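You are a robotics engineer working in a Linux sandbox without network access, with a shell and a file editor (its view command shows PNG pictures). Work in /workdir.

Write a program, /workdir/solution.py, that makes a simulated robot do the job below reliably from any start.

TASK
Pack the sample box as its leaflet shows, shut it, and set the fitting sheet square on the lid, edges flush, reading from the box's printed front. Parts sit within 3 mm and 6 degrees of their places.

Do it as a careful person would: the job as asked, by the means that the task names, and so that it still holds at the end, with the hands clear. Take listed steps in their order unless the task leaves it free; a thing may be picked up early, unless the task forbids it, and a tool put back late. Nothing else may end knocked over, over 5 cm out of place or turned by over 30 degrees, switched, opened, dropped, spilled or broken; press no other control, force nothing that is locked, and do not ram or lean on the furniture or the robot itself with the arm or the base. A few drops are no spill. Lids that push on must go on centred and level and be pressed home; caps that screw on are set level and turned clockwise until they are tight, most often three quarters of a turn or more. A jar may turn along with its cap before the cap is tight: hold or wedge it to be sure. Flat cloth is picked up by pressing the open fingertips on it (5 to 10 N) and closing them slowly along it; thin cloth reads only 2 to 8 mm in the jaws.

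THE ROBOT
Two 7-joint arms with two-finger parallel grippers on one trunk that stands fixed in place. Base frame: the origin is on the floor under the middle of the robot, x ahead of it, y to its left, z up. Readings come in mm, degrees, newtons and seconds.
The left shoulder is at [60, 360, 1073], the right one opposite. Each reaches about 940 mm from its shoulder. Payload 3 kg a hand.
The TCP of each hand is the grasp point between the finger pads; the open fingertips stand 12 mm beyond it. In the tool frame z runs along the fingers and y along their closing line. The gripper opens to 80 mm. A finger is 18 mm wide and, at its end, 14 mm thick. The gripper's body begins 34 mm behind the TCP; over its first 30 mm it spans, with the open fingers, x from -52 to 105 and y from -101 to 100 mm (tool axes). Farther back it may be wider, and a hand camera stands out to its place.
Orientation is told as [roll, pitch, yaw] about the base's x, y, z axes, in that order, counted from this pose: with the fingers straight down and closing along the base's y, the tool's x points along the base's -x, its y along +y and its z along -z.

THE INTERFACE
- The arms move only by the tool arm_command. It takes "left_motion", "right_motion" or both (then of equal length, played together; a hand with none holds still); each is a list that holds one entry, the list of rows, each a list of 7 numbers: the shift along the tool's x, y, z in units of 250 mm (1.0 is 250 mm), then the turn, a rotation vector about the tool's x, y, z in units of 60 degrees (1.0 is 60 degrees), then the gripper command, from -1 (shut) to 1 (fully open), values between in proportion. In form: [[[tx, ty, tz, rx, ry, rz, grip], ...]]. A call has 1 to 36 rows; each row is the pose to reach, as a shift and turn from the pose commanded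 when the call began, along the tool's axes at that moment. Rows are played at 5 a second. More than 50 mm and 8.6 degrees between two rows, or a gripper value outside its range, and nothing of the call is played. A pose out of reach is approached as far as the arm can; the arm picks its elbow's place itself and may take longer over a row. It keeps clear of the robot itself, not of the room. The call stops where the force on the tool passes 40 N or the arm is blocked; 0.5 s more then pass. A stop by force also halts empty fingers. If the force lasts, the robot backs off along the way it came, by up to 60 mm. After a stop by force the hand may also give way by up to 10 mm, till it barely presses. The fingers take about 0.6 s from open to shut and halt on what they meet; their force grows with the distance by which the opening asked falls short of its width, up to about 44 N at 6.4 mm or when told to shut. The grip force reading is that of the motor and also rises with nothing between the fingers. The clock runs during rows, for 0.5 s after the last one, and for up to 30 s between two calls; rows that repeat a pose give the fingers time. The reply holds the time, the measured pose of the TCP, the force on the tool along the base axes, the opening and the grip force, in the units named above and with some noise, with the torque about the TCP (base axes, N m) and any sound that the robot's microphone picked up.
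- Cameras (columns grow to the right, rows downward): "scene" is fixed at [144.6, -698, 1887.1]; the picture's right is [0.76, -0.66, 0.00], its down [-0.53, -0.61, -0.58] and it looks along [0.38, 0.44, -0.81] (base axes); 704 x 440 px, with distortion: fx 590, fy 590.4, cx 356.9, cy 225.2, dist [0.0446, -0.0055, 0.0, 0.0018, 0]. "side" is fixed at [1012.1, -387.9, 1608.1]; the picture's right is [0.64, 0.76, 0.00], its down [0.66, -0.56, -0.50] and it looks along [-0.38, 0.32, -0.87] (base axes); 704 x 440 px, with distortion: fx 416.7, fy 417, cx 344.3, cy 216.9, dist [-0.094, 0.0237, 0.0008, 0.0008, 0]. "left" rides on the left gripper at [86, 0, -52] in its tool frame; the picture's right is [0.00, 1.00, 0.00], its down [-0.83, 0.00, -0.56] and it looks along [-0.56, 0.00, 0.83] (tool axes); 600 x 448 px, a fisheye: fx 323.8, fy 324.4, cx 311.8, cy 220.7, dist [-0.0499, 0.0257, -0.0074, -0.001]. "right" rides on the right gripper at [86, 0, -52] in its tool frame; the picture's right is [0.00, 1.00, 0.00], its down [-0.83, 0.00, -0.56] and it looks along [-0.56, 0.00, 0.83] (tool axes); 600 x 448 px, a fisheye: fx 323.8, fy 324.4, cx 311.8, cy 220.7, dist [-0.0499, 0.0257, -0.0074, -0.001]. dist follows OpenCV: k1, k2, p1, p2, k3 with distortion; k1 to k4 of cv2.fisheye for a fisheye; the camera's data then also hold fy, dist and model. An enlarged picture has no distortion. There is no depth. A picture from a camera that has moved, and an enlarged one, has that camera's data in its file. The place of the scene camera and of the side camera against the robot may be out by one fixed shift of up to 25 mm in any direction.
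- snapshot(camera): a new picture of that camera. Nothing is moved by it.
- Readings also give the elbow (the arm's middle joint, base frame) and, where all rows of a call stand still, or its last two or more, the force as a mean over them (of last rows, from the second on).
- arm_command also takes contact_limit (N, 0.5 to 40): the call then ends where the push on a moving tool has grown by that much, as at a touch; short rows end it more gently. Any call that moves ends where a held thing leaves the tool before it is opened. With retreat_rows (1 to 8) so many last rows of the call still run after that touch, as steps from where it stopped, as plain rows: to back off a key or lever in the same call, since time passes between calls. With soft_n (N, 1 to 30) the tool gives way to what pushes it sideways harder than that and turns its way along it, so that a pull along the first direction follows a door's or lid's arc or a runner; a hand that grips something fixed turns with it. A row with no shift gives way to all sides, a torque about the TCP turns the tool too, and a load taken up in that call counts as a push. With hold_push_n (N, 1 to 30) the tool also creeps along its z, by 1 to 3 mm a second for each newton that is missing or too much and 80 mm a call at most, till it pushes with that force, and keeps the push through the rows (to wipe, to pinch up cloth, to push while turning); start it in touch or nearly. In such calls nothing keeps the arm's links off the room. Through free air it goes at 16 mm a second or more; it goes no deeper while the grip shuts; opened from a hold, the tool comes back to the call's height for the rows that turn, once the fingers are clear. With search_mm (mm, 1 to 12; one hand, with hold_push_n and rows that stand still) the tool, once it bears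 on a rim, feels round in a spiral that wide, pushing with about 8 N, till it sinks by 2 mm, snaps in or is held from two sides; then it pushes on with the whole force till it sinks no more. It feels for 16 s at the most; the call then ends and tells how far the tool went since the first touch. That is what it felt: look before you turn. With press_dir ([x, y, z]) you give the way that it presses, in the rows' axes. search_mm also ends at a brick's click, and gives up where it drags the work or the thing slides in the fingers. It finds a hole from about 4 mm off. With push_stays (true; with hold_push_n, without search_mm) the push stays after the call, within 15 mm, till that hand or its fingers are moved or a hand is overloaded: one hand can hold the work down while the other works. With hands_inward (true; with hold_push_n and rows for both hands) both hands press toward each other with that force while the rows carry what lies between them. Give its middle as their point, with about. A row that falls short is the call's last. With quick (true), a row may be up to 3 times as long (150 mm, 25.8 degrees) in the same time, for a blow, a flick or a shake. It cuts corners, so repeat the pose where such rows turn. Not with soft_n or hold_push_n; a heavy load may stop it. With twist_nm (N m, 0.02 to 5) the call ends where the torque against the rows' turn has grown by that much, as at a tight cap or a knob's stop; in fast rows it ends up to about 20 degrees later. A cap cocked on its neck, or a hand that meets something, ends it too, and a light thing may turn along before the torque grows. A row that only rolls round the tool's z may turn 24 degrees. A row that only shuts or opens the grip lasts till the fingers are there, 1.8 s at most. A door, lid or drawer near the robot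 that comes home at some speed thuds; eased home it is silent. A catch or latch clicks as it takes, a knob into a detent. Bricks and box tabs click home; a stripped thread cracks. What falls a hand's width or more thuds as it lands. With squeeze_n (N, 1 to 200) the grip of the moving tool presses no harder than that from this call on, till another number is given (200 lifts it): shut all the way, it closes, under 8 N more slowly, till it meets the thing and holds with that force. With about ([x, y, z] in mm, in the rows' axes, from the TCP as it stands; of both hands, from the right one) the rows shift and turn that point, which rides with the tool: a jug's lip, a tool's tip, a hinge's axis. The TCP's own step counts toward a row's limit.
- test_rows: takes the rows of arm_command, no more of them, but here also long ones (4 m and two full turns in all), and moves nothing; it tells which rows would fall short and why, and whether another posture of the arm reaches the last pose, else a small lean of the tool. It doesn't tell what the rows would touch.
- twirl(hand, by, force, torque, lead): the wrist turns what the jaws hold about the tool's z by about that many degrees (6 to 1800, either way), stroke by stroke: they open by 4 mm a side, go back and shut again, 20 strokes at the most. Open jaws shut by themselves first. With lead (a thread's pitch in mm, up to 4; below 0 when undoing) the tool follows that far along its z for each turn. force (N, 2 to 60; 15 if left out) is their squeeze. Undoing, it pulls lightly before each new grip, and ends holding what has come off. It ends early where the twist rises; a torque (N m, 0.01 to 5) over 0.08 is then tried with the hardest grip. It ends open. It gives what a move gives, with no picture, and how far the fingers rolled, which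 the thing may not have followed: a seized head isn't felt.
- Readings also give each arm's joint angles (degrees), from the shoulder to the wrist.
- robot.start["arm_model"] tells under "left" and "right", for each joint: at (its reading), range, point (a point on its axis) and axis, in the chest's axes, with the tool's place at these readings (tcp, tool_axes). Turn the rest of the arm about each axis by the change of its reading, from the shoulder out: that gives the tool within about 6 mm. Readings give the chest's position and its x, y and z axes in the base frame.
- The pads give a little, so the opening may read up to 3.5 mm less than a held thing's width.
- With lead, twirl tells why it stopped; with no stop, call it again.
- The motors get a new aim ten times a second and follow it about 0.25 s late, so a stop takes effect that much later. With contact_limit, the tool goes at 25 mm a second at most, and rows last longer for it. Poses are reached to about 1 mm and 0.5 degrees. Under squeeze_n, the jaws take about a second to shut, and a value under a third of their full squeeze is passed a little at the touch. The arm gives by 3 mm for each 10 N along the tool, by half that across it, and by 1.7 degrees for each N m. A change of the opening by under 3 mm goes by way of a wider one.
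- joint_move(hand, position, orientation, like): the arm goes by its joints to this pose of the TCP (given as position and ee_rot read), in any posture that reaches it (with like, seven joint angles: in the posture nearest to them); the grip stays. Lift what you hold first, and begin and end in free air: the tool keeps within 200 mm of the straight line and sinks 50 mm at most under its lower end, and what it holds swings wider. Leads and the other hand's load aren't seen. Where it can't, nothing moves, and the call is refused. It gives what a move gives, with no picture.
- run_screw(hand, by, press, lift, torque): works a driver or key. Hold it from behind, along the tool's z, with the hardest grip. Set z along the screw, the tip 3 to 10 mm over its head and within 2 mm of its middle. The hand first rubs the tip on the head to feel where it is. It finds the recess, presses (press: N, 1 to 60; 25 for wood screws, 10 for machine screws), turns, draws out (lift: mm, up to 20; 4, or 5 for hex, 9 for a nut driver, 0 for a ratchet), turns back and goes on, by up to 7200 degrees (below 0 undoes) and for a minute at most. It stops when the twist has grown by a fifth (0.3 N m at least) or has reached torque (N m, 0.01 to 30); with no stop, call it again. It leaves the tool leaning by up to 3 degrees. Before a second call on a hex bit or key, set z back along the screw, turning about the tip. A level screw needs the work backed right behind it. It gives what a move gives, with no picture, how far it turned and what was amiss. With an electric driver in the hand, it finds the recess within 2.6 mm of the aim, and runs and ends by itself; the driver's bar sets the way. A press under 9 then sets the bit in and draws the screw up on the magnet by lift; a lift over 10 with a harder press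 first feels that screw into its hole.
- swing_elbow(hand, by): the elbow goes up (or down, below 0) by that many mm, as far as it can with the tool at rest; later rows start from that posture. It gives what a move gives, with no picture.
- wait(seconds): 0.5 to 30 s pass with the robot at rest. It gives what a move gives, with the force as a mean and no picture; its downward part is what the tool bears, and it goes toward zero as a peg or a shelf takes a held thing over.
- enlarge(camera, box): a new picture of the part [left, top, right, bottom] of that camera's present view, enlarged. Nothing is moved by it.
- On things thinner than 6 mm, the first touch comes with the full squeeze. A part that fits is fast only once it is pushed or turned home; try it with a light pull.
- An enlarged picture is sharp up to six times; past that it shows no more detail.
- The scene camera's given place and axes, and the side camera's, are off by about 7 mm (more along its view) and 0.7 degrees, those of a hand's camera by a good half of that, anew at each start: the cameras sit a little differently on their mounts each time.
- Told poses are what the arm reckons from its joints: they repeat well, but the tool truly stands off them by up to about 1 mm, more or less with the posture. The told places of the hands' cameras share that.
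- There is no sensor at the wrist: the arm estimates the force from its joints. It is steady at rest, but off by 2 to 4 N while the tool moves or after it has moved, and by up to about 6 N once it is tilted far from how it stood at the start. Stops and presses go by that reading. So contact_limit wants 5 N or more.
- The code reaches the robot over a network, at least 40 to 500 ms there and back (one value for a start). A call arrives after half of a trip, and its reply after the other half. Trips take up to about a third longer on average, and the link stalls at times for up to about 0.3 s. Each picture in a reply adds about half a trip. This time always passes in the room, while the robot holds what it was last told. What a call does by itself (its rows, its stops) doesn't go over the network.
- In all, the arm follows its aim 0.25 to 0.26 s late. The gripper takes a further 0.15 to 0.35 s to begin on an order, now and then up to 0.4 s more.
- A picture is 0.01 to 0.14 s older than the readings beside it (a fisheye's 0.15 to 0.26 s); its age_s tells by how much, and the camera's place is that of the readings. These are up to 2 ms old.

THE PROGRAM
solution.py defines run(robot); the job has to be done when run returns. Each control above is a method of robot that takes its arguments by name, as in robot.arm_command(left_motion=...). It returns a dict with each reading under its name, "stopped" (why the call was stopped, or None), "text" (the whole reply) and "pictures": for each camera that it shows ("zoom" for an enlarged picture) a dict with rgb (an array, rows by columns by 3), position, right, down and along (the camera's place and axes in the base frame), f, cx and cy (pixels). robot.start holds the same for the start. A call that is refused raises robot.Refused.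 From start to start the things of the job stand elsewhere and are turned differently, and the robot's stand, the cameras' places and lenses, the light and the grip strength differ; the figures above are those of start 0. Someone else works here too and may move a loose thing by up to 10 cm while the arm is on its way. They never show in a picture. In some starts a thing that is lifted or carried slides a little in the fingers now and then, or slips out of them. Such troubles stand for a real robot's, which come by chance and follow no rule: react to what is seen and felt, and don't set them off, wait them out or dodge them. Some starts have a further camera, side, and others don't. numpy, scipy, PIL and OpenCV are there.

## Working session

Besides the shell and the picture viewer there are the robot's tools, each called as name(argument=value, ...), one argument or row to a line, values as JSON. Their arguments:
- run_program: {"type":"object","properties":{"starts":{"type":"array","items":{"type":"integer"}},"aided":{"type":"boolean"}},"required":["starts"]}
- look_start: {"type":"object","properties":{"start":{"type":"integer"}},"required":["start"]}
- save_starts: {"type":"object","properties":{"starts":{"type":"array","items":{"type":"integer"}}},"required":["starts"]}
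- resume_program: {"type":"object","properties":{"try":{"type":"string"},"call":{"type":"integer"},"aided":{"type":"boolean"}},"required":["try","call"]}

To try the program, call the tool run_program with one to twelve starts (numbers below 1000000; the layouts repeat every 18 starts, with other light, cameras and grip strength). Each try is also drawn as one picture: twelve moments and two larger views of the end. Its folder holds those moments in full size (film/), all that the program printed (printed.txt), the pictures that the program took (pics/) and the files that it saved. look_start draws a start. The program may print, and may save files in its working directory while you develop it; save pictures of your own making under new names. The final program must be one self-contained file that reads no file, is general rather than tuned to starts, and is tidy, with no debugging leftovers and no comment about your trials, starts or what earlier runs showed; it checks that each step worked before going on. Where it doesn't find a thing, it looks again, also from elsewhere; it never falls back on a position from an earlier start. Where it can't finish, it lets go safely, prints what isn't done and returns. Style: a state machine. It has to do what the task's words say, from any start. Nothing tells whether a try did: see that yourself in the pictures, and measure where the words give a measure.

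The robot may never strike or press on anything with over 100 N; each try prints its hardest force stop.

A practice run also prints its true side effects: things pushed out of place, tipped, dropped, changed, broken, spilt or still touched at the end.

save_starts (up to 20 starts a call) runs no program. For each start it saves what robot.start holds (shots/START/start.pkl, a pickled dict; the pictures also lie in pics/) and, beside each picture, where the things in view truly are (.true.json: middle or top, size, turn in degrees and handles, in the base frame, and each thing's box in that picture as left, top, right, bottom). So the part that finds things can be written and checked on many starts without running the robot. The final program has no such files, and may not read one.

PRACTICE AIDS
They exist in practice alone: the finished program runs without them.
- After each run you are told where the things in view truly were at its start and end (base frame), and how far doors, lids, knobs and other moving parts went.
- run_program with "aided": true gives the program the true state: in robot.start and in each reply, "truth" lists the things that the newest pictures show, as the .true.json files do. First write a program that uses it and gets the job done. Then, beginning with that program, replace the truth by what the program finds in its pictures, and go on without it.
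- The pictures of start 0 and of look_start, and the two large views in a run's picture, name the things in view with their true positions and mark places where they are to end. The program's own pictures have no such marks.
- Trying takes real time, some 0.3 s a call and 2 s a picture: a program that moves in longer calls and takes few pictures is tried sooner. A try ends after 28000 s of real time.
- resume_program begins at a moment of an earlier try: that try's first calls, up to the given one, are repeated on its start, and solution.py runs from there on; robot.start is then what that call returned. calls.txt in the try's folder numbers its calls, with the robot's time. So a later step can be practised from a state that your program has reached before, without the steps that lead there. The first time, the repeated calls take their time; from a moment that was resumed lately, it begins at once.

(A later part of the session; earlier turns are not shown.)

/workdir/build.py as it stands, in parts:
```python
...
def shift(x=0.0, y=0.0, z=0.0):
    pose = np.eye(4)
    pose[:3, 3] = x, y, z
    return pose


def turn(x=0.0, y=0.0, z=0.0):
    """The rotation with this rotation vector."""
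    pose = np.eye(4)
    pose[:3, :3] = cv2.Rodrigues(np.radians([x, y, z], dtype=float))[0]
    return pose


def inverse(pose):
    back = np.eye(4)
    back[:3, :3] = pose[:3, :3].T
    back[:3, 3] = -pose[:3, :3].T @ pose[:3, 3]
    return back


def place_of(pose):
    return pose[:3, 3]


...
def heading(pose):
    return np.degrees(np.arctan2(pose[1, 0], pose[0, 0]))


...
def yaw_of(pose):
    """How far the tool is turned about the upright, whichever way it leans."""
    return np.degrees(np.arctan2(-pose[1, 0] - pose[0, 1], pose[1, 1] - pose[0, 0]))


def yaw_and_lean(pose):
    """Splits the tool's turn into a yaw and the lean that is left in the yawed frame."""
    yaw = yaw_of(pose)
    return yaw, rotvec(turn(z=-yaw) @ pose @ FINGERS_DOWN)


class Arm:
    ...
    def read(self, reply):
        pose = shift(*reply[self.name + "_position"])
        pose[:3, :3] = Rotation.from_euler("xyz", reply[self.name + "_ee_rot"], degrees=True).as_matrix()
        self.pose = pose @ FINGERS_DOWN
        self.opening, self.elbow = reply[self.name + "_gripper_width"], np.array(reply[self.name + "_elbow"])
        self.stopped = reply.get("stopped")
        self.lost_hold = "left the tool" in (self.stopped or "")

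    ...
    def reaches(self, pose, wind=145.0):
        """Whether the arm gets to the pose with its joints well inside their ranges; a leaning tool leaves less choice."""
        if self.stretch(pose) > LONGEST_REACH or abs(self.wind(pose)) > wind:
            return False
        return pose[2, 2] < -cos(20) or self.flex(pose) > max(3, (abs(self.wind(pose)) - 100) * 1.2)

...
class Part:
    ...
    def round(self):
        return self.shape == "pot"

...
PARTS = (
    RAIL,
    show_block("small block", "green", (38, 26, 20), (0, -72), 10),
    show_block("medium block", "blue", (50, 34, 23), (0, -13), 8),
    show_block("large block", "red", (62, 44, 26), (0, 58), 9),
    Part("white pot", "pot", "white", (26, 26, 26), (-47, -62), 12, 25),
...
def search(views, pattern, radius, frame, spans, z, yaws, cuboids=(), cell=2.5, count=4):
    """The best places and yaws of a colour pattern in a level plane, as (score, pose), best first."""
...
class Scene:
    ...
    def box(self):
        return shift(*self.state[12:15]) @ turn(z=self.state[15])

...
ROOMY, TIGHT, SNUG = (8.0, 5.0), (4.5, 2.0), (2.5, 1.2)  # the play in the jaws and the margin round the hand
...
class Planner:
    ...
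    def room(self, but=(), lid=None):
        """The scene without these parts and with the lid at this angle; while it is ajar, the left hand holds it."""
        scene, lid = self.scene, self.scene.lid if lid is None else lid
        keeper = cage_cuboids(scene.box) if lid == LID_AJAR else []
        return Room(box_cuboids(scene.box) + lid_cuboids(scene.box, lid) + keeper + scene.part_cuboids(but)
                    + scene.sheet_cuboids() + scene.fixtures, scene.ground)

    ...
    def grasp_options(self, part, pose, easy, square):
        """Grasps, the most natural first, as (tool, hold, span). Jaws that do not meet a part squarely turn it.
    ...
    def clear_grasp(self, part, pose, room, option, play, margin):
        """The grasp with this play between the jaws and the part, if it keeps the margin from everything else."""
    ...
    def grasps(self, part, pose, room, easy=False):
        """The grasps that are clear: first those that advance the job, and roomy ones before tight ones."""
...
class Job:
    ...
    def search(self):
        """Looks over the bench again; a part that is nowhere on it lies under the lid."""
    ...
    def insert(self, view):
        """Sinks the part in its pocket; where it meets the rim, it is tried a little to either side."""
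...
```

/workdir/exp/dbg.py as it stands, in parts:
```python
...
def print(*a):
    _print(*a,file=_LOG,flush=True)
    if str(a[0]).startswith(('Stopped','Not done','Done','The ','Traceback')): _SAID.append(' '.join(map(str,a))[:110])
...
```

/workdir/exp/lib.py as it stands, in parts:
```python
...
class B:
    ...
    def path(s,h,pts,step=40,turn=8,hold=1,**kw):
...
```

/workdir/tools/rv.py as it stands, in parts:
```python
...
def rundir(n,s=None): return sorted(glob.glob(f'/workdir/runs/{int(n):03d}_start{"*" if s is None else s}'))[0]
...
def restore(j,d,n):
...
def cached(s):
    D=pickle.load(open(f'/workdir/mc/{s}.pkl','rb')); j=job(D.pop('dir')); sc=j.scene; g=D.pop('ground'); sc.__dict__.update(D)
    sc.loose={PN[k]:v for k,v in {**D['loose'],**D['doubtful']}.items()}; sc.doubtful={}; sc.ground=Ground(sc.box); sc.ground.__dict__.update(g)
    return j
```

```bash
cd /workdir && grep -v "no box" runs/054_start103/log.txt | cut -c1-150 | awk 'NR<45 || /^#|STOP|short|slipped|doubt|settle/' | head -120; tail -50 runs/054_start103/log.txt | cut -c1-150
```

```text
#0 t=0 survey 
   fixtures 3
   fixtures 4
   v021 sheet [-238.89   97.42  -25.43] [ 0.    0.   99.89]
   find rail [ 284. -394.   10.] v021
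   find small block [   1. -186.   10.] v021
   find medium block [ -20. -276.   12.] v021
   find large block [-123. -212.   13.] v021
   find white pot [ 168. -241.   13.] v021
   find orange pack [-119.  -53.   12.] v021
   find yellow pot [148. -76.  14.] v021
#21 t=145 drag rail r
  #29 short right [8.64 0.6 ] joints [3.6, 67.3, 2.2, 65.6, -32.4, 21.5, 46.5] F [0.1, -0.8, -2.0] w 0.0
#32 t=184 drag rail r
  #39 short right [7.2  0.22] joints [1.7, 73.4, 8.3, 51.8, -25.3, 36.1, 35.5] F [-1.3, -1.6, -2.7] w 0.0
#42 t=204 pick rail r
#45 t=212 close_on  -166 [ 0. 16. -0.] jaws 48.979775395070384 out [0. 0. 1.]
   grip 20.0
   v053 held w 20.0 d [-2.4   0.15 -0.32] [-0.06 -0.19  0.19] 
#53 t=224 pack rail r
   v055 held w 20.0 d [ 0.11 -0.27 -0.11] [ 0.04 -0.28 -0.04] in box [ 0.54  1.03 47.62] [   0.54  -15.89 -178.94]
   v058 held w 20.0 d [ 0.06 -0.03 -0.03] [ 0.   -0.04 -0.01] in box [-0.47  2.2  14.87] [ -0.31  15.88 179.13]
   v061 held w 20.0 d [ 0.02 -0.02  0.02] [ 0.01  0.   -0.01] in box [-0.57  1.36  5.16] [  0.16  15.73 179.16]
   v065 pocket [-0.03  1.9  -0.07] [-0.07  0.01  0.34]
Packed the rail.
#65 t=241 centre_rail 
   v075 pocket [0.16 0.58 0.02] [-0.01 -0.    0.26]
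#75 t=257 centre_rail 
#75 t=257 pick small block r
#78 t=262 close_on  108 [ 0. -0. -0.] jaws 42.0 out [0. 0. 1.]
   grip 25.5
   v086 held w 25.5 d [ 0.21 -0.21 -0.11] [ 0.07  0.35 -0.09] in box [-115.3     1.16   30.28] [-0.1   0.34 17.67]
#86 t=273 pack small block r
   v088 held w 25.5 d [ 0.13 -0.05 -0.09] [ 0.04  0.49 -0.04] in box [ 0.53  1.59 47.36] [-3.82  0.52  0.28]
   v091 held w 25.5 d [ 0.27 -0.03 -0.05] [-0.   -0.05  0.  ] in box [-0.16  1.01 15.93] [-4.01 -0.24  0.29]
   v094 held w 25.5 d [-0.09 -0.    0.08] [ 0.01  0.24 -0.  ] in box [-0.35  0.79  4.99] [-3.96  0.06  0.33]
   v098 pocket [-0.08  0.6  -0.02] [0.01 0.05 0.02]
Packed the small block.
#98 t=288 pick medium block r
   elbow [8.3, 36.6, 24.5, 107.9, -26.1, 37.0, -41.6]
#102 t=292 close_on  75 [ 0. 24.  0.] jaws 66.0 out [0. 0. 1.]
   grip 49.6
   v110 held w 49.6 d [-0.26 -0.29 -0.11] [ 0.07 -0.03  0.03] 
#110 t=303 pack medium block r
#122 t=320 pick large block r
#126 t=328 close_on  -7 [ 0. -0. -0.] jaws 60.0 out [0. 0. 1.]
#134 t=339 pack large block r
#146 t=355 pick white pot r
#149 t=360 close_on  60 [ 0. -0.  0.] jaws 42.0 out [0. 0. 1.]
#157 t=370 pack white pot r
#169 t=388 pick orange pack r
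#173 t=394 close_on  31 [ 0. -8. -0.] jaws 66.0 out [0. 0. 1.]
#181 t=405 pack orange pack r
#193 t=423 hold_lid 
#206 t=458 pick yellow pot r
#209 t=462 close_on  150 [-0.  0. -0.] jaws 48.0 out [0. 0. 1.]
#217 t=473 set_aside yellow pot r
#225 t=486 open_lid 
#234 t=509 pick yellow pot r
#238 t=516 close_on  75 [ -0. -24.  -0.] jaws 48.0 out [-0.1  -0.39  0.91]
#246 t=527 pack yellow pot r
  #255 STOP in row 4 (right hand): the force on the tool changed by as much as 
  #255 short right [5.48 0.16] joints [79.4, 51.1, -34.8, 105.7, 19.9, 16.1, 40.5] F [-0.6, 1.3, 0.0] w 30.7
#257 t=566 withdraw 
#259 t=567 pack yellow pot r
#265 t=590 withdraw 
#267 t=592 pack yellow pot r
  #275 STOP in row 4 (right hand): the force on the tool changed by as much as 
  #275 short right [6.51 0.21] joints [85.3, 54.4, -40.1, 104.8, 30.1, 18.5, 36.3] F [-0.5, -1.1, -0.8] w 30.7
#277 t=619 withdraw 
#279 t=621 pack yellow pot r
#285 t=644 withdraw 
#287 t=646 pack yellow pot r
  #296 STOP in row 4 (right hand): the force on the tool changed by as much as 
  #296 short right [6.23 0.37] joints [89.4, 57.2, -43.8, 103.8, 36.2, 21.1, 34.8] F [0.0, -0.6, -0.3] w 30.7
#298 t=681 withdraw 
#300 t=683 pack yellow pot r
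#306 t=706 withdraw 
#308 t=708 pack yellow pot r
  #309 STOP in row 15 (right hand): the force on the tool changed by as much as
  #309 short right [38.87  0.07] joints [89.1, 58.3, -43.1, 103.0, 36.9, 21.1, 35.4] F [-0.1, 0.2, -0.4] w 30.7
   v238 no box
#238 t=516 close_on  75 [ -0. -24.  -0.] jaws 48.0 out [-0.1  -0.39  0.91]
   grip 30.7
   v246 no box
   v246 held w 30.7 d [-1.05 -0.31  0.02] [ 0.05  0.39 -0.02] 
#246 t=527 pack yellow pot r
   v248 held w 30.7 d [-0.02  0.14  0.18] [-0.09  0.2   0.04] in box [ 0.64 -1.07 45.9 ] [ -0.25   0.51 -90.19]
   v252 held w 30.7 d [ 0.06 -0.18  0.05] [ 0.03  0.09 -0.01] in box [-0.62 -0.1  15.2 ] [-0.03  0.12 90.02]
  #255 STOP in row 4 (right hand): the force on the tool changed by as much as 
  #255 short right [5.48 0.16] joints [79.4, 51.1, -34.8, 105.7, 19.9, 16.1, 40.5] F [-0.6, 1.3, 0.0] w 30.7
   v256 held w 30.7 d [-3.96 -0.   -2.8 ] [-0.03  4.15  0.01] in box [ 1.69 -5.96 14.1 ] [  3.31   3.19 -90.05]
#257 t=566 withdraw 
   v259 held w 30.7 d [3.32 0.09 3.43] [-0.03 -4.07  0.01] in box [-3.68 -5.31 59.43] [  0.09  -0.06 -89.56]
#259 t=567 pack yellow pot r
   v261 held w 30.7 d [ 0.18 -0.05  0.09] [ 0.01  0.04 -0.  ] in box [-0.32  1.36 47.52] [ 0.19 -0.32 90.22]
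   v265 held w 30.7 d [-2.05  0.   -1.37] [ 0.09  5.41 -0.05] in box [ 1.08 -2.17 16.91] [  4.38   4.1  -90.58]
#265 t=590 withdraw 
   v267 held w 30.7 d [ 7.08  0.96 -1.58] [-0.19 -4.93 -0.26] in box [ 1.12  5.29 63.17] [  0.49   0.2  -90.1 ]
#267 t=592 pack yellow pot r
   v269 held w 30.7 d [ 0.2  -0.01  0.11] [-0.02  0.07  0.01] in box [-1.8  -0.81 47.24] [ 0.13 -0.27 89.86]
   v272 held w 30.7 d [-4.77 -0.9   2.89] [-0.15 -0.44 -0.47] in box [ 0.75  5.48 15.21] [ 0.36 -0.29 90.51]
  #275 STOP in row 4 (right hand): the force on the tool changed by as much as 
  #275 short right [6.51 0.21] joints [85.3, 54.4, -40.1, 104.8, 30.1, 18.5, 36.3] F [-0.5, -1.1, -0.8] w 30.7
   v276 held w 30.7 d [-3.93 -0.   -2.75] [-0.04  4.18  0.02] in box [-2.69 -7.36 13.83] [  3.17   3.1  -89.56]
#277 t=619 withdraw 
   v279 held w 30.7 d [2.8  0.13 3.67] [-0.04 -4.14  0.01] in box [-4.02 -6.47 59.34] [ -0.15  -0.19 -89.26]
#279 t=621 pack yellow pot r
   v281 held w 30.7 d [ 0.26 -0.1   0.02] [ 0.02  0.08 -0.01] in box [-0.51  1.11 47.76] [ 0.48 -0.11 90.19]
   v285 held w 30.7 d [-2.38  0.   -1.59] [ 0.04  5.24 -0.02] in box [ 0.57 -2.16 16.59] [  4.17   4.13 -90.58]
#285 t=644 withdraw 
   v287 held w 30.7 d [2.26 0.07 1.81] [-0.02 -5.25  0.01] in box [-0.7  -1.48 61.85] [ -0.08   0.04 -90.3 ]
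#287 t=646 pack yellow pot r
   v289 held w 30.7 d [-0.07  0.14  0.04] [-0.06  0.    0.02] in box [-0.19  0.32 47.4 ] [ -0.03   0.01 -90.27]
   v293 held w 30.7 d [ 0.3  -0.21 -0.1 ] [ 0.08  0.03 -0.03] in box [-0.06  0.14 15.03] [-0.16 -0.09 90.52]
  #296 STOP in row 4 (right hand): the force on the tool changed by as much as 
  #296 short right [6.23 0.37] joints [89.4, 57.2, -43.8, 103.8, 36.2, 21.1, 34.8] F [0.0, -0.6, -0.3] w 30.7
   v297 held w 30.7 d [-3.97  0.   -2.76] [ 0.03  4.24 -0.02] in box [ 1.74 -5.35 13.84] [  3.08   3.26 -90.2 ]
#298 t=681 withdraw 
   v300 held w 30.7 d [3.61 0.14 3.17] [-0.05 -4.2   0.01] in box [-2.62 -4.32 59.89] [ -0.28  -0.06 -89.83]
#300 t=683 pack yellow pot r
   v302 held w 30.7 d [ 0.21 -0.11  0.08] [-0.01  0.04  0.01] in box [-1.4  -0.58 47.57] [ 0.17 -0.42 90.12]
   v306 held w 30.7 d [-2.53 -0.   -1.69] [ 0.02  5.17 -0.01] in box [ 0.89 -0.31 17.44] [  4.45   4.04 -90.1 ]
#306 t=706 withdraw 
   v308 held w 30.7 d [ 8.15  0.98 -1.67] [-0.6  -4.52 -0.25] in box [ 1.66  6.63 63.29] [  1.11   0.23 -89.71]
#308 t=708 pack yellow pot r
Stopped: could not get the yellow pot into its pocket
  #309 STOP in row 15 (right hand): the force on the tool changed by as much as
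  #309 short right [38.87  0.07] joints [89.1, 58.3, -43.1, 103.0, 36.9, 21.1, 35.4] F [-0.1, 0.2, -0.4] w 30.7
Not done: pack the yellow pot, shut the lid, set the sheet on the lid
calls 314 time 721.6 cpu 47
```

```bash
cd /workdir && rm -f /tmp/a.png && python3 - <<'E'
import cv2,glob,numpy as np
d='/workdir/runs/054_start103/'
b=[cv2.imread(d+n+'.png') for n in ('v238','v248','v252','v256','v265','v293')]
cv2.imwrite('/tmp/a.png',np.vstack([np.hstack(b[:3]),np.hstack(b[3:])]))
E
grep -n "#217" -A14 runs/054_start103/log.txt | cut -c1-200; sed -n '252,258p' runs/054_start103/calls.txt | cut -c1-250
```

```text
105:#217 t=473 set_aside yellow pot r
106-   parking [ 165.   -150.     14.16] [ 0.    0.   59.98] (np.float64(60.18806841680658), array([0.07, 0.49, 0.  ]))
107-   v220 no box
108-   v220 held w 30.7 d [ 0.07 -0.06 -0.07] [-0.05 -0.14  0.  ] 
109-   v225 no box
110-#225 t=486 open_lid 
111-   v234 lid 150.7 150.0
112-#234 t=509 pick yellow pot r
113-   v238 no box
114-#238 t=516 close_on  75 [ -0. -24.  -0.] jaws 48.0 out [-0.1  -0.39  0.91]
115-   grip 30.7
116-   v246 no box
117-   v246 held w 30.7 d [-1.05 -0.31  0.02] [ 0.05  0.39 -0.02] 
118-#246 t=527 pack yellow pot r
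119-   v248 held w 30.7 d [-0.02  0.14  0.18] [-0.09  0.2   0.04] in box [ 0.64 -1.07 45.9 ] [ -0.25   0.51 -90.19]
252 460.3 s test_rows
253 462.4 s arm_command
254 462.5 s snapshot
255 463.9 s arm_command
256 466.0 s arm_command
257 467.0 s arm_command
258 468.0 s arm_command
```

View /tmp/a.png

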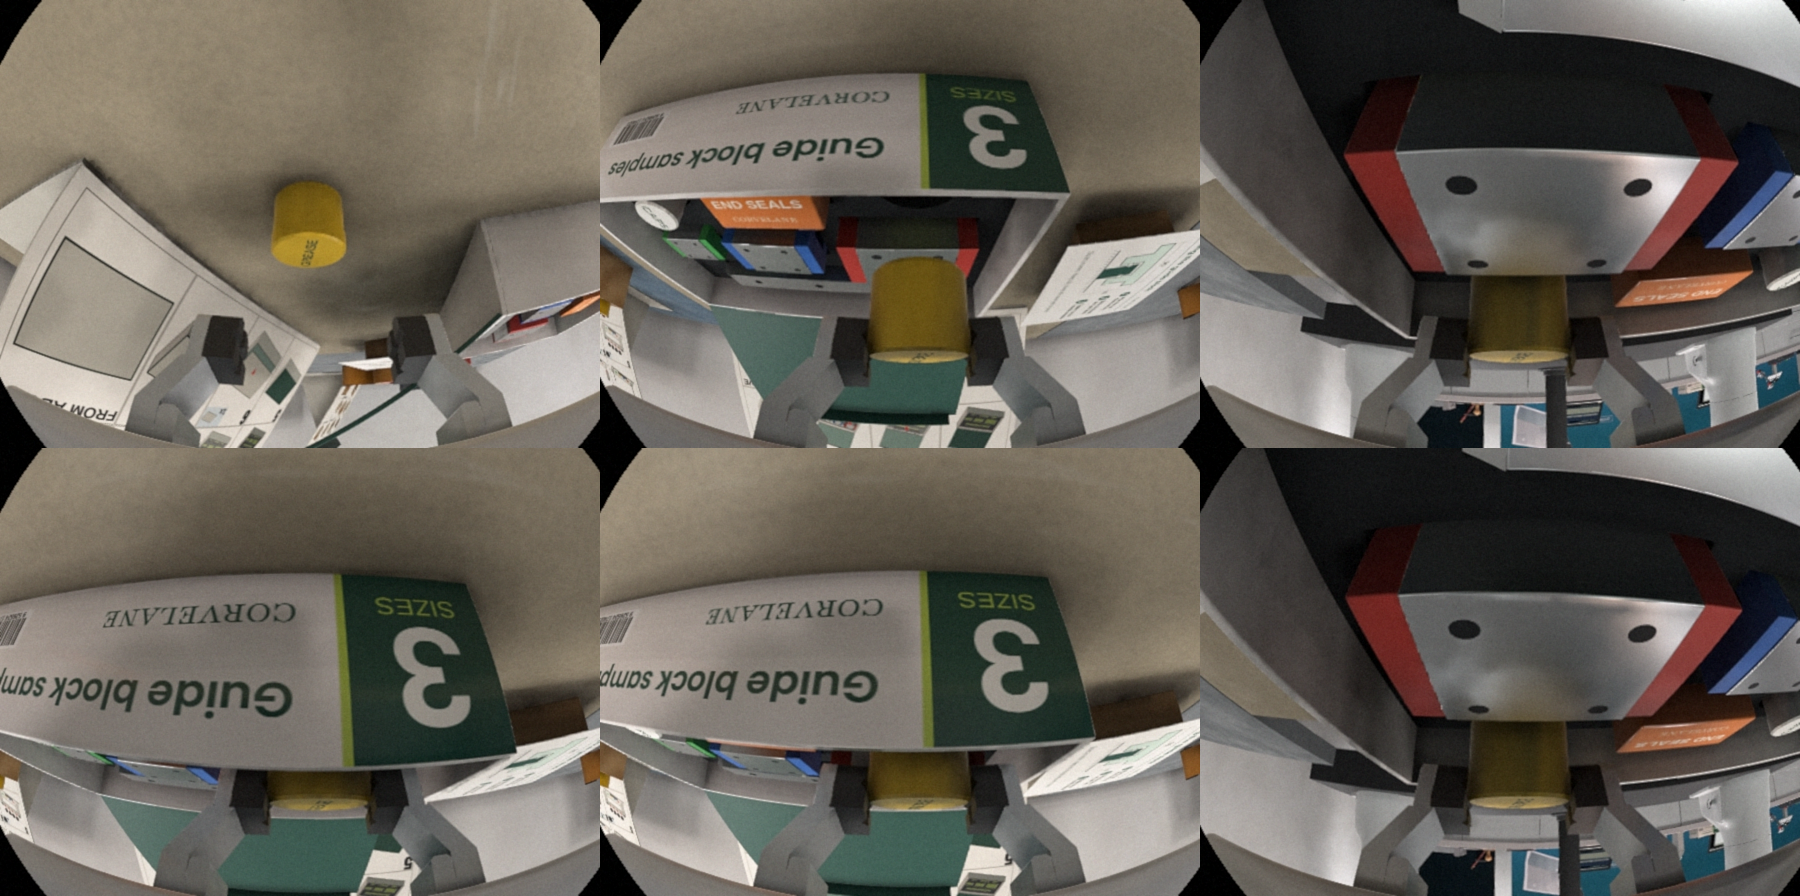

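```bash
cd /workdir && cat > tools/leans.py <<'E'
import sys,re,glob,os,numpy as np
from collections import Counter,defaultdict
C=defaultdict(Counter); ex=defaultdict(list)
for d in sorted(glob.glob('/workdir/runs/*_start*')):
    f=d+'/log.txt'
    if not os.path.exists(f) or int(d.split('/')[-1][:3])<int(sys.argv[1]): continue
    L=open(f).read().split('\n'); idx=[i for i,l in enumerate(L) if ' close_on ' in l]+[len(L)]
    for a,b in zip(idx,idx[1:]):
        S=L[a:b]; m=re.search(r'close_on\s+(-?\d+) \[(.*?)\]',L[a]); p=round(float(m[2].split()[1]))
        pk=[l for l in S if re.search(r' pack ',l) and l.startswith('#')]
        if not pk: continue
        end=next((i for i,l in enumerate(S) if l.startswith('Packed') or 'slipped' in l or 'set_aside' in l),len(S)); S=S[:end]
        name=' '.join(pk[0].split()[3:-1]); tr=any('withdraw' in l for l in S); st=any('STOP' in l for l in S)
        C[p]['n']+=1; C[p]['withdraw']+=tr; C[p]['stop']+=st
        if tr or p<=-16: ex[p].append((d[-14:],name,L[a].split()[0],tr,st))
for p in sorted(C): print(p,dict(C[p]))
for p in sorted(ex): print(p,ex[p])
E
python3 tools/leans.py 38
```

```text
-24 {'n': 7, 'withdraw': 3, 'stop': 3}
-16 {'n': 21, 'withdraw': 0, 'stop': 2}
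-8 {'n': 36, 'withdraw': 3, 'stop': 6}
0 {'n': 193, 'withdraw': 7, 'stop': 17}
8 {'n': 6, 'withdraw': 2, 'stop': 1}
16 {'n': 3, 'withdraw': 0, 'stop': 0}
24 {'n': 11, 'withdraw': 2, 'stop': 1}
36 {'n': 1, 'withdraw': 0, 'stop': 0}
42 {'n': 1, 'withdraw': 0, 'stop': 1}
-24 [('ns/045_start73', 'large block', '#114', True, False), ('ns/045_start75', 'small block', '#118', False, False), ('ns/045_start76', 'large block', '#136', False, False), ('ns/046_start83', 'large block', '#169', False, True), ('ns/046_start85', 'yellow pot', '#243', True, False), ('s/051_start101', 'large block', '#155', False, True), ('s/054_start103', 'yellow pot', '#238', True, True)]
-16 [('ns/039_start10', 'small block', '#51', False, False), ('ns/039_start11', 'small block', '#50', False, False), ('ns/045_start72', 'medium block', '#116', False, False), ('ns/045_start77', 'small block', '#144', False, False), ('ns/045_start78', 'medium block', '#198', False, False), ('ns/045_start79', 'large block', '#164', False, False), ('ns/045_start79', 'white pot', '#187', False, False), ('ns/046_start81', 'small block', '#101', False, True), ('ns/046_start82', 'small block', '#61', False, False), ('ns/046_start83', 'small block', '#60', False, False), ('s/047_start100', 'small block', '#61', False, False), ('s/047_start136', 'small block', '#51', False, False), ('s/047_start154', 'small block', '#51', False, False), ('s/049_start100', 'small block', '#51', False, False), ('s/049_start118', 'small block', '#51', False, False), ('s/049_start136', 'small block', '#77', False, False), ('s/049_start154', 'small block', '#51', False, True), ('s/050_start118', 'yellow pot', '#852', False, False), ('s/050_start136', 'small block', '#61', False, False), ('s/051_start101', 'small block', '#60', False, False), ('s/052_start103',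 'yellow pot', '#243', False, False)]
-8 [('ns/046_start89', 'rail', '#84', True, False), ('s/047_start118', 'small block', '#75', True, True), ('s/049_start154', 'medium block', '#79', True, True)]
0 [('ns/045_start72', 'orange pack', '#187', True, True), ('ns/045_start78', 'orange pack', '#268', True, True), ('ns/045_start79', 'small block', '#60', True, True), ('s/049_start116', 'small block', '#60', True, True), ('s/050_start118', 'orange pack', '#741', True, True), ('s/050_start134', 'small block', '#164', True, True), ('s/050_start134', 'large block', '#354', True, True)]
8 [('ns/044_start57', 'rail', '#27', True, True), ('s/050_start118', 'orange pack', '#713', True, False)]
24 [('ns/045_start78', 'rail', '#27', True, True), ('ns/046_start87', 'rail', '#26', True, False)]
```

```bash
cd /workdir && for x in "045_start73 114" "046_start85 243" "045_start72 187" "045_start78 268" "045_start79 60" "046_start89 84" "045_start78 27" "046_start87 26"; do set -- $x; echo "== $x"; awk -v p="^#$2 .*close_on" '$0~p{f=1} f{print; if(/^Packed|set_aside|slipped/){exit}}' runs/$1/log.txt | grep -v "grip\|no box" | cut -c1-135 | sed 's/  */ /g' | head -16; done
```

```text
== 045_start73 114
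#114 t=212 close_on 97 [ 0. -24. -0.] jaws 60.0 out [0. 0. 1.]
 v122 held w 43.7 d [-0.74 -0.26 0.03] [ 0.12 0.28 -0.07] 
#122 t=225 pack large block r
 v124 held w 43.5 d [ 2.03 -0.04 6.05] [-0.1 2.84 0.1 ] in box [ 0.9 -0.85 41.3 ] [ 0.32 2.93 -0.16]
 v127 held w 43.5 d [ 0.13 0.06 -0.08] [ 0.02 -0.64 -0.03] in box [ 0.01 -0.18 14.62] [ 0.19 -0.66 0.16]
 v130 held w 43.5 d [-1.12 0. 1.04] [0.01 7.67 0.05] in box [-1.6 0.77 5.52] [-0.22 7.63 0.13]
#131 t=242 withdraw 
 v133 held w 43.5 d [-0.43 0.01 0.11] [-0.05 0.52 0.04] in box [-2.38 0.1 64.46] [-0.08 8.51 0.04]
#133 t=244 set_aside large block r
== 046_start85 243
#243 t=421 close_on 75 [ 0. -24. -0.] jaws 48.0 out [-0.1 -0.39 0.91]
 v251 held w 31.0 d [ 0.14 -0.03 0.07] [ 0.01 -0.91 -0. ] 
#251 t=432 pack yellow pot r
 v253 held w 30.7 d [-0.82 0.03 1.24] [-0.04 2.04 0.02] in box [ 0.04 0.23 46.17] [-1.9 1.74 89.74]
 v256 held w 30.7 d [ 0.21 -0.04 -0.11] [-0.02 0.08 0.01] 
 v259 held w 30.7 d [-2.48 0.01 -1.18] [-0.03 6.49 0.01] 
#260 t=448 withdraw 
 v262 held w 30.7 d [ 1.86 -0.02 1.77] [-0.01 -6.45 0.01] in box [-0.27 0.29 61.88] [-0.38 0.22 90.26]
#262 t=450 pack yellow pot r
 v264 held w 30.7 d [-0.02 0.02 0.01] [-0.03 -0.06 0.01] in box [ 0.62 0.61 47.52] [ 0.19 -0.4 89.75]
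 v267 held w 30.7 d [ 0.22 -0.06 -0.13] [ 0.01 0.02 -0. ] 
 v270 held w 30.7 d [-0.02 -0. 0.01] [-0.01 0.01 0.01] 
 v274 pocket True [-0.18 -1.81 -0.11] [ 0.07 -0.01 0. ]
Packed the yellow pot.
== 045_start72 187
#187 t=348 close_on -13 [ 0. -0. 0.] jaws 66.0 out [0. 0. 1.]
 v195 held w 48.6 d [0.01 0.23 0.25] [-0.11 0.34 0.06] 
#195 t=360 pack orange pack r
 v197 held w 48.6 d [-0.12 0.05 -0.14] [-0.04 0.68 -0. ] in box [-0.85 2.01 48.73] [ -0.87 1.07 179.88]
 v200 held w 48.6 d [ 0. -0.01 -0. ] [-0.03 0.11 0.03] 
#200 t=372 withdraw 
 v202 held w 48.6 d [-0.01 -0.05 -0.02] [-0.01 0.09 -0. ] in box [ 0.97 -0.04 63.69] [ -0.09 -0.27 -179.78]
#202 t=375 pack orange pack r
 v204 held w 48.6 d [ 0.09 0.04 -0.07] [ 0.01 0.19 -0.02] in box [-0.16 0.22 48.17] [ 0.17 0.2 179.66]
 v207 held w 48.6 d [-0.08 -0.01 0.09] [ 0.02 -0.06 0.01] 
#207 t=381 withdraw 
 v209 held w 48.6 d [-0.03 -0.02 -0.01] [ 0.01 -0.06 -0.01] in box [ 0.73 1.23 63.84] [ 0.19 0.7 -179.87]
#209 t=383 pack orange pack r
 v211 held w 48.6 d [ 0.1 0.04 -0.06] [-0.01 0.01 -0. ] in box [ 0.21 -0.51 47.7 ] [ 0.07 0.08 179.66]
 v214 held w 48.6 d [-0.04 0.01 0.06] [ 0.04 -0.08 0.01] 
#214 t=389 withdraw 
== 045_start78 268
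#268 t=488 close_on -25 [ 0. -0. 0.] jaws 66.0 out [0. 0. 1.]
 v276 held w 48.6 d [-0.31 0.03 0.55] [ 0.06 0.4 -0. ] 
#276 t=500 pack orange pack r
 v278 held w 48.6 d [-0.05 0.09 0.38] [-0. -0.98 -0.03] in box [ 0.89 0.81 47.91] [ 0.12 1.51 -179.82]
 v281 held w 48.6 d [-0.18 0.04 0.25] [ 0.01 -0.04 -0.03] 
#281 t=513 withdraw 
 v283 held w 48.6 d [-0.06 -0.03 0.05] [-0.03 -0.34 0.01] in box [-0.71 1.07 64.46] [ -0.22 0.9 -179.8 ]
#283 t=515 pack orange pack r
 v285 held w 48.6 d [ 0.02 0.01 -0.04] [-0.04 -0.04 -0.02] in box [ 0.44 -0.27 47.83] [ 0.05 0.23 -179.75]
 v288 held w 48.6 d [ 0.39 0.02 -0.36] [ 0.05 -0.51 -0.04] 
#288 t=522 withdraw 
 v290 held w 48.6 d [-0.17 -0.03 0.24] [-0.04 0.29 0.02] in box [-1.37 0.29 64.17] [ -0.06 -0.61 179.77]
#290 t=524 pack orange pack r
 v292 held w 48.6 d [-0.09 0.01 0.03] [-0.02 0.13 -0.02] in box [ 0.27 0.33 47.47] [ -0.31 -0.63 -179.73]
 v295 held w 48.6 d [ 0.06 0.03 -0.04] [ 0. -0.05 -0.03] in box [-0.21 0.68 15.73] [ -0.42 0.17 179.8 ]
 #297 STOP in row 4 (right hand): the force on the tool changed by as much as 
== 045_start79 60
#60 t=127 close_on 89 [-0. 0. -0.] jaws 42.0 out [0. 0. 1.]
 v068 held w 25.3 d [-0.03 -0.19 -0.17] [ 0.03 -0.08 -0.02] 
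#68 t=140 pack small block r
 #69 STOP in row 11 (right hand): the held thing left the tool; the commanded
 #69 short right [40.18 0.46] joints [-14.0, 32.8, 32.1, 118.9, -29.6, 36.3, -52.5] F [-2.1, -2.9, -1.3] w 0.0
#69 t=144 withdraw 
#69 t=144 dropped 
The small block slipped out of the fingers.
== 046_start89 84
#84 t=176 close_on 80 [ 0. -8. -0.] jaws 36.0 out [-0.02 -0.14 0.99]
 v092 held w 19.7 d [-0.18 -0.27 -0.4 ] [ 0.03 -0.31 -0.08] 
#92 t=188 pack rail r
 v093 held w 19.7 d [ 0.05 -0.02 -0.14] [0.03 0.01 0.06] 
#93 t=188 withdraw 
 v095 held w 19.7 d [-0.06 -0.05 -0.06] [-0.01 -0.06 -0.02] in box [-169.37 -150.32 63.89] [ -0.39 -0.17 170.22]
#95 t=191 set_aside rail r
== 045_start78 27
#27 t=65 close_on 136 [ 0. 24. -0.] jaws 36.0 out [0. 0. 1.]
 v035 held w 19.9 d [ 0.82 0.36 -0.13] [ 0.01 -0.14 -0.09] 
#35 t=77 pack rail r
 #36 STOP in row 16 (right hand): the held thing left the tool; the commanded
 #36 short right [99.94 13.29] joints [11.2, 39.9, 15.7, 93.3, -44.3, 54.8, -49.0] F [1.1, 0.0, -1.7] w 0.0
#36 t=81 withdraw 
#36 t=81 dropped 
The rail slipped out of the fingers.
== 046_start87 26
#26 t=56 close_on 131 [-5. 24. -0.] jaws 37.994809660568635 out [0. 0. 1.]
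 v034 held w 19.8 d [0.49 0.84 0.24] [-0.16 -0.5 0.15] 
#34 t=66 pack rail r
 v036 held w 19.8 d [ 0.09 -0.12 -0.18] [ 0.04 -0.11 -0.07] in box [-1.22 -2.12 49.16] [-9.65 -0.34 -0.4 ]
#36 t=71 withdraw 
 v038 held w 19.8 d [ 0.03 -0.11 -0.12] [ 0.01 0.07 -0. ] in box [-2.1 -2.14 69.48] [-9.66 -0.31 -0.41]
#38 t=73 set_aside rail r
```

```bash
cd /workdir && cat > /tmp/t5.py <<'E'
import sys; sys.path.insert(0,'/workdir/tools')
from rv import *
d=rundir(54,103); j=cached(13); sc=j.scene; part=PARTS[6]
for n in ('v220','v234'):
    v,m=restore(j,d,n); pl=j.planners[j.right]; sc.lid=150.
    if n=='v220': pose=sc.box@shift(165,-150,14)@turn(z=60)
    else: pose=sc.loose[part]
    sc.loose[part]=pose
    print(n,place_of(inverse(sc.box)@pose),heading(pose))
    for k,g in zip(range(12),pl.grasps(part,pose,pl.room([part]))): print('  ',round(yaw_of(g.tool)),yaw_and_lean(g.tool)[1].round(),g.jaws,place_of(g.hold))
    print('  easy',[(round(yaw_of(g.tool)),yaw_and_lean(g.tool)[1].round()[1]) for g in pl.grasps(part,pose,pl.room([part]),True)])
    print('  tight',[(round(yaw_of(o[0])),yaw_and_lean(o[0])[1].round()[1]) for o in pl.grasp_options(part,pose,True,True) if j.right.reaches(o[0]) and pl.clear_grasp(part,pose,pl.room([part]),o,*TIGHT)])
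E
python3 /tmp/t5.py; grep -n "test:" runs/054_start103/log.txt | cut -c1-200
```

```text
v220 [ 165. -150.   14.] 60.204670426901416
   90 [ -0. -16.  -0.] 48.0 [ 4.13  0.   14.42]
   90 [ -0. -16.  -0.] 48.0 [ 5.24  0.   18.26]
   75 [ -0. -24.  -0.] 48.0 [ 6.1  0.  13.7]
   75 [ -0. -24.  -0.] 48.0 [ 7.73  0.   17.36]
   90 [ -0. -24.  -0.] 48.0 [ 7.73  0.   17.36]
   75 [ -0. -16.  -0.] 41.0 [ 4.13  0.   14.42]
   75 [ -0. -16.  -0.] 41.0 [ 5.24  0.   18.26]
   135 [ -0. -16.  -0.] 41.0 [ 4.13  0.   14.42]
   120 [ -0. -16.  -0.] 41.0 [ 5.24  0.   18.26]
   90 [ -0. -24.  -0.] 41.0 [ 6.1  0.  13.7]
   135 [ -0. -16.  -0.] 41.0 [ 5.24  0.   18.26]
   90 [ -0. -16.  -0.] 48.0 [ 4.13  0.   14.42]
  easy [(90, np.float64(-16.0)), (90, np.float64(-16.0))]
  tight [(75, np.float64(-16.0)), (90, np.float64(-16.0)), (75, np.float64(-16.0)), (90, np.float64(-16.0)), (75, np.float64(-16.0)), (90, np.float64(-16.0)), (135, np.float64(-16.0)), (135, np.float64(-16.0)), (120, np.float64(-16.0)), (135, np.float64(-16.0))]
v234 [ 165.11 -150.16   14.16] 60.18760351797451
   90 [  0. -16.   0.] 48.0 [ 4.13  0.   14.42]
   90 [  0. -16.   0.] 48.0 [ 5.24  0.   18.26]
   75 [ -0. -24.  -0.] 48.0 [ 6.1  0.  13.7]
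   75 [ -0. -24.  -0.] 48.0 [ 7.73  0.   17.36]
   90 [  0. -24.   0.] 48.0 [ 7.73  0.   17.36]
   75 [ -0. -16.  -0.] 41.0 [ 4.13  0.   14.42]
   75 [ -0. -16.  -0.] 41.0 [ 5.24  0.   18.26]
   135 [  0. -16.   0.] 41.0 [ 4.13  0.   14.42]
   120 [ -0. -16.  -0.] 41.0 [ 5.24  0.   18.26]
   90 [  0. -24.   0.] 41.0 [ 6.1  0.  13.7]
   135 [  0. -16.   0.] 41.0 [ 5.24  0.   18.26]
   90 [  0. -16.   0.] 48.0 [ 4.13  0.   14.42]
  easy [(90, np.float64(-16.0)), (90, np.float64(-16.0))]
  tight [(75, np.float64(-16.0)), (90, np.float64(-16.0)), (75, np.float64(-16.0)), (90, np.float64(-16.0)), (75, np.float64(-16.0)), (90, np.float64(-16.0)), (135, np.float64(-16.0)), (135, np.float64(-16.0)), (120, np.float64(-16.0)), (135, np.float64(-16.0))]
```

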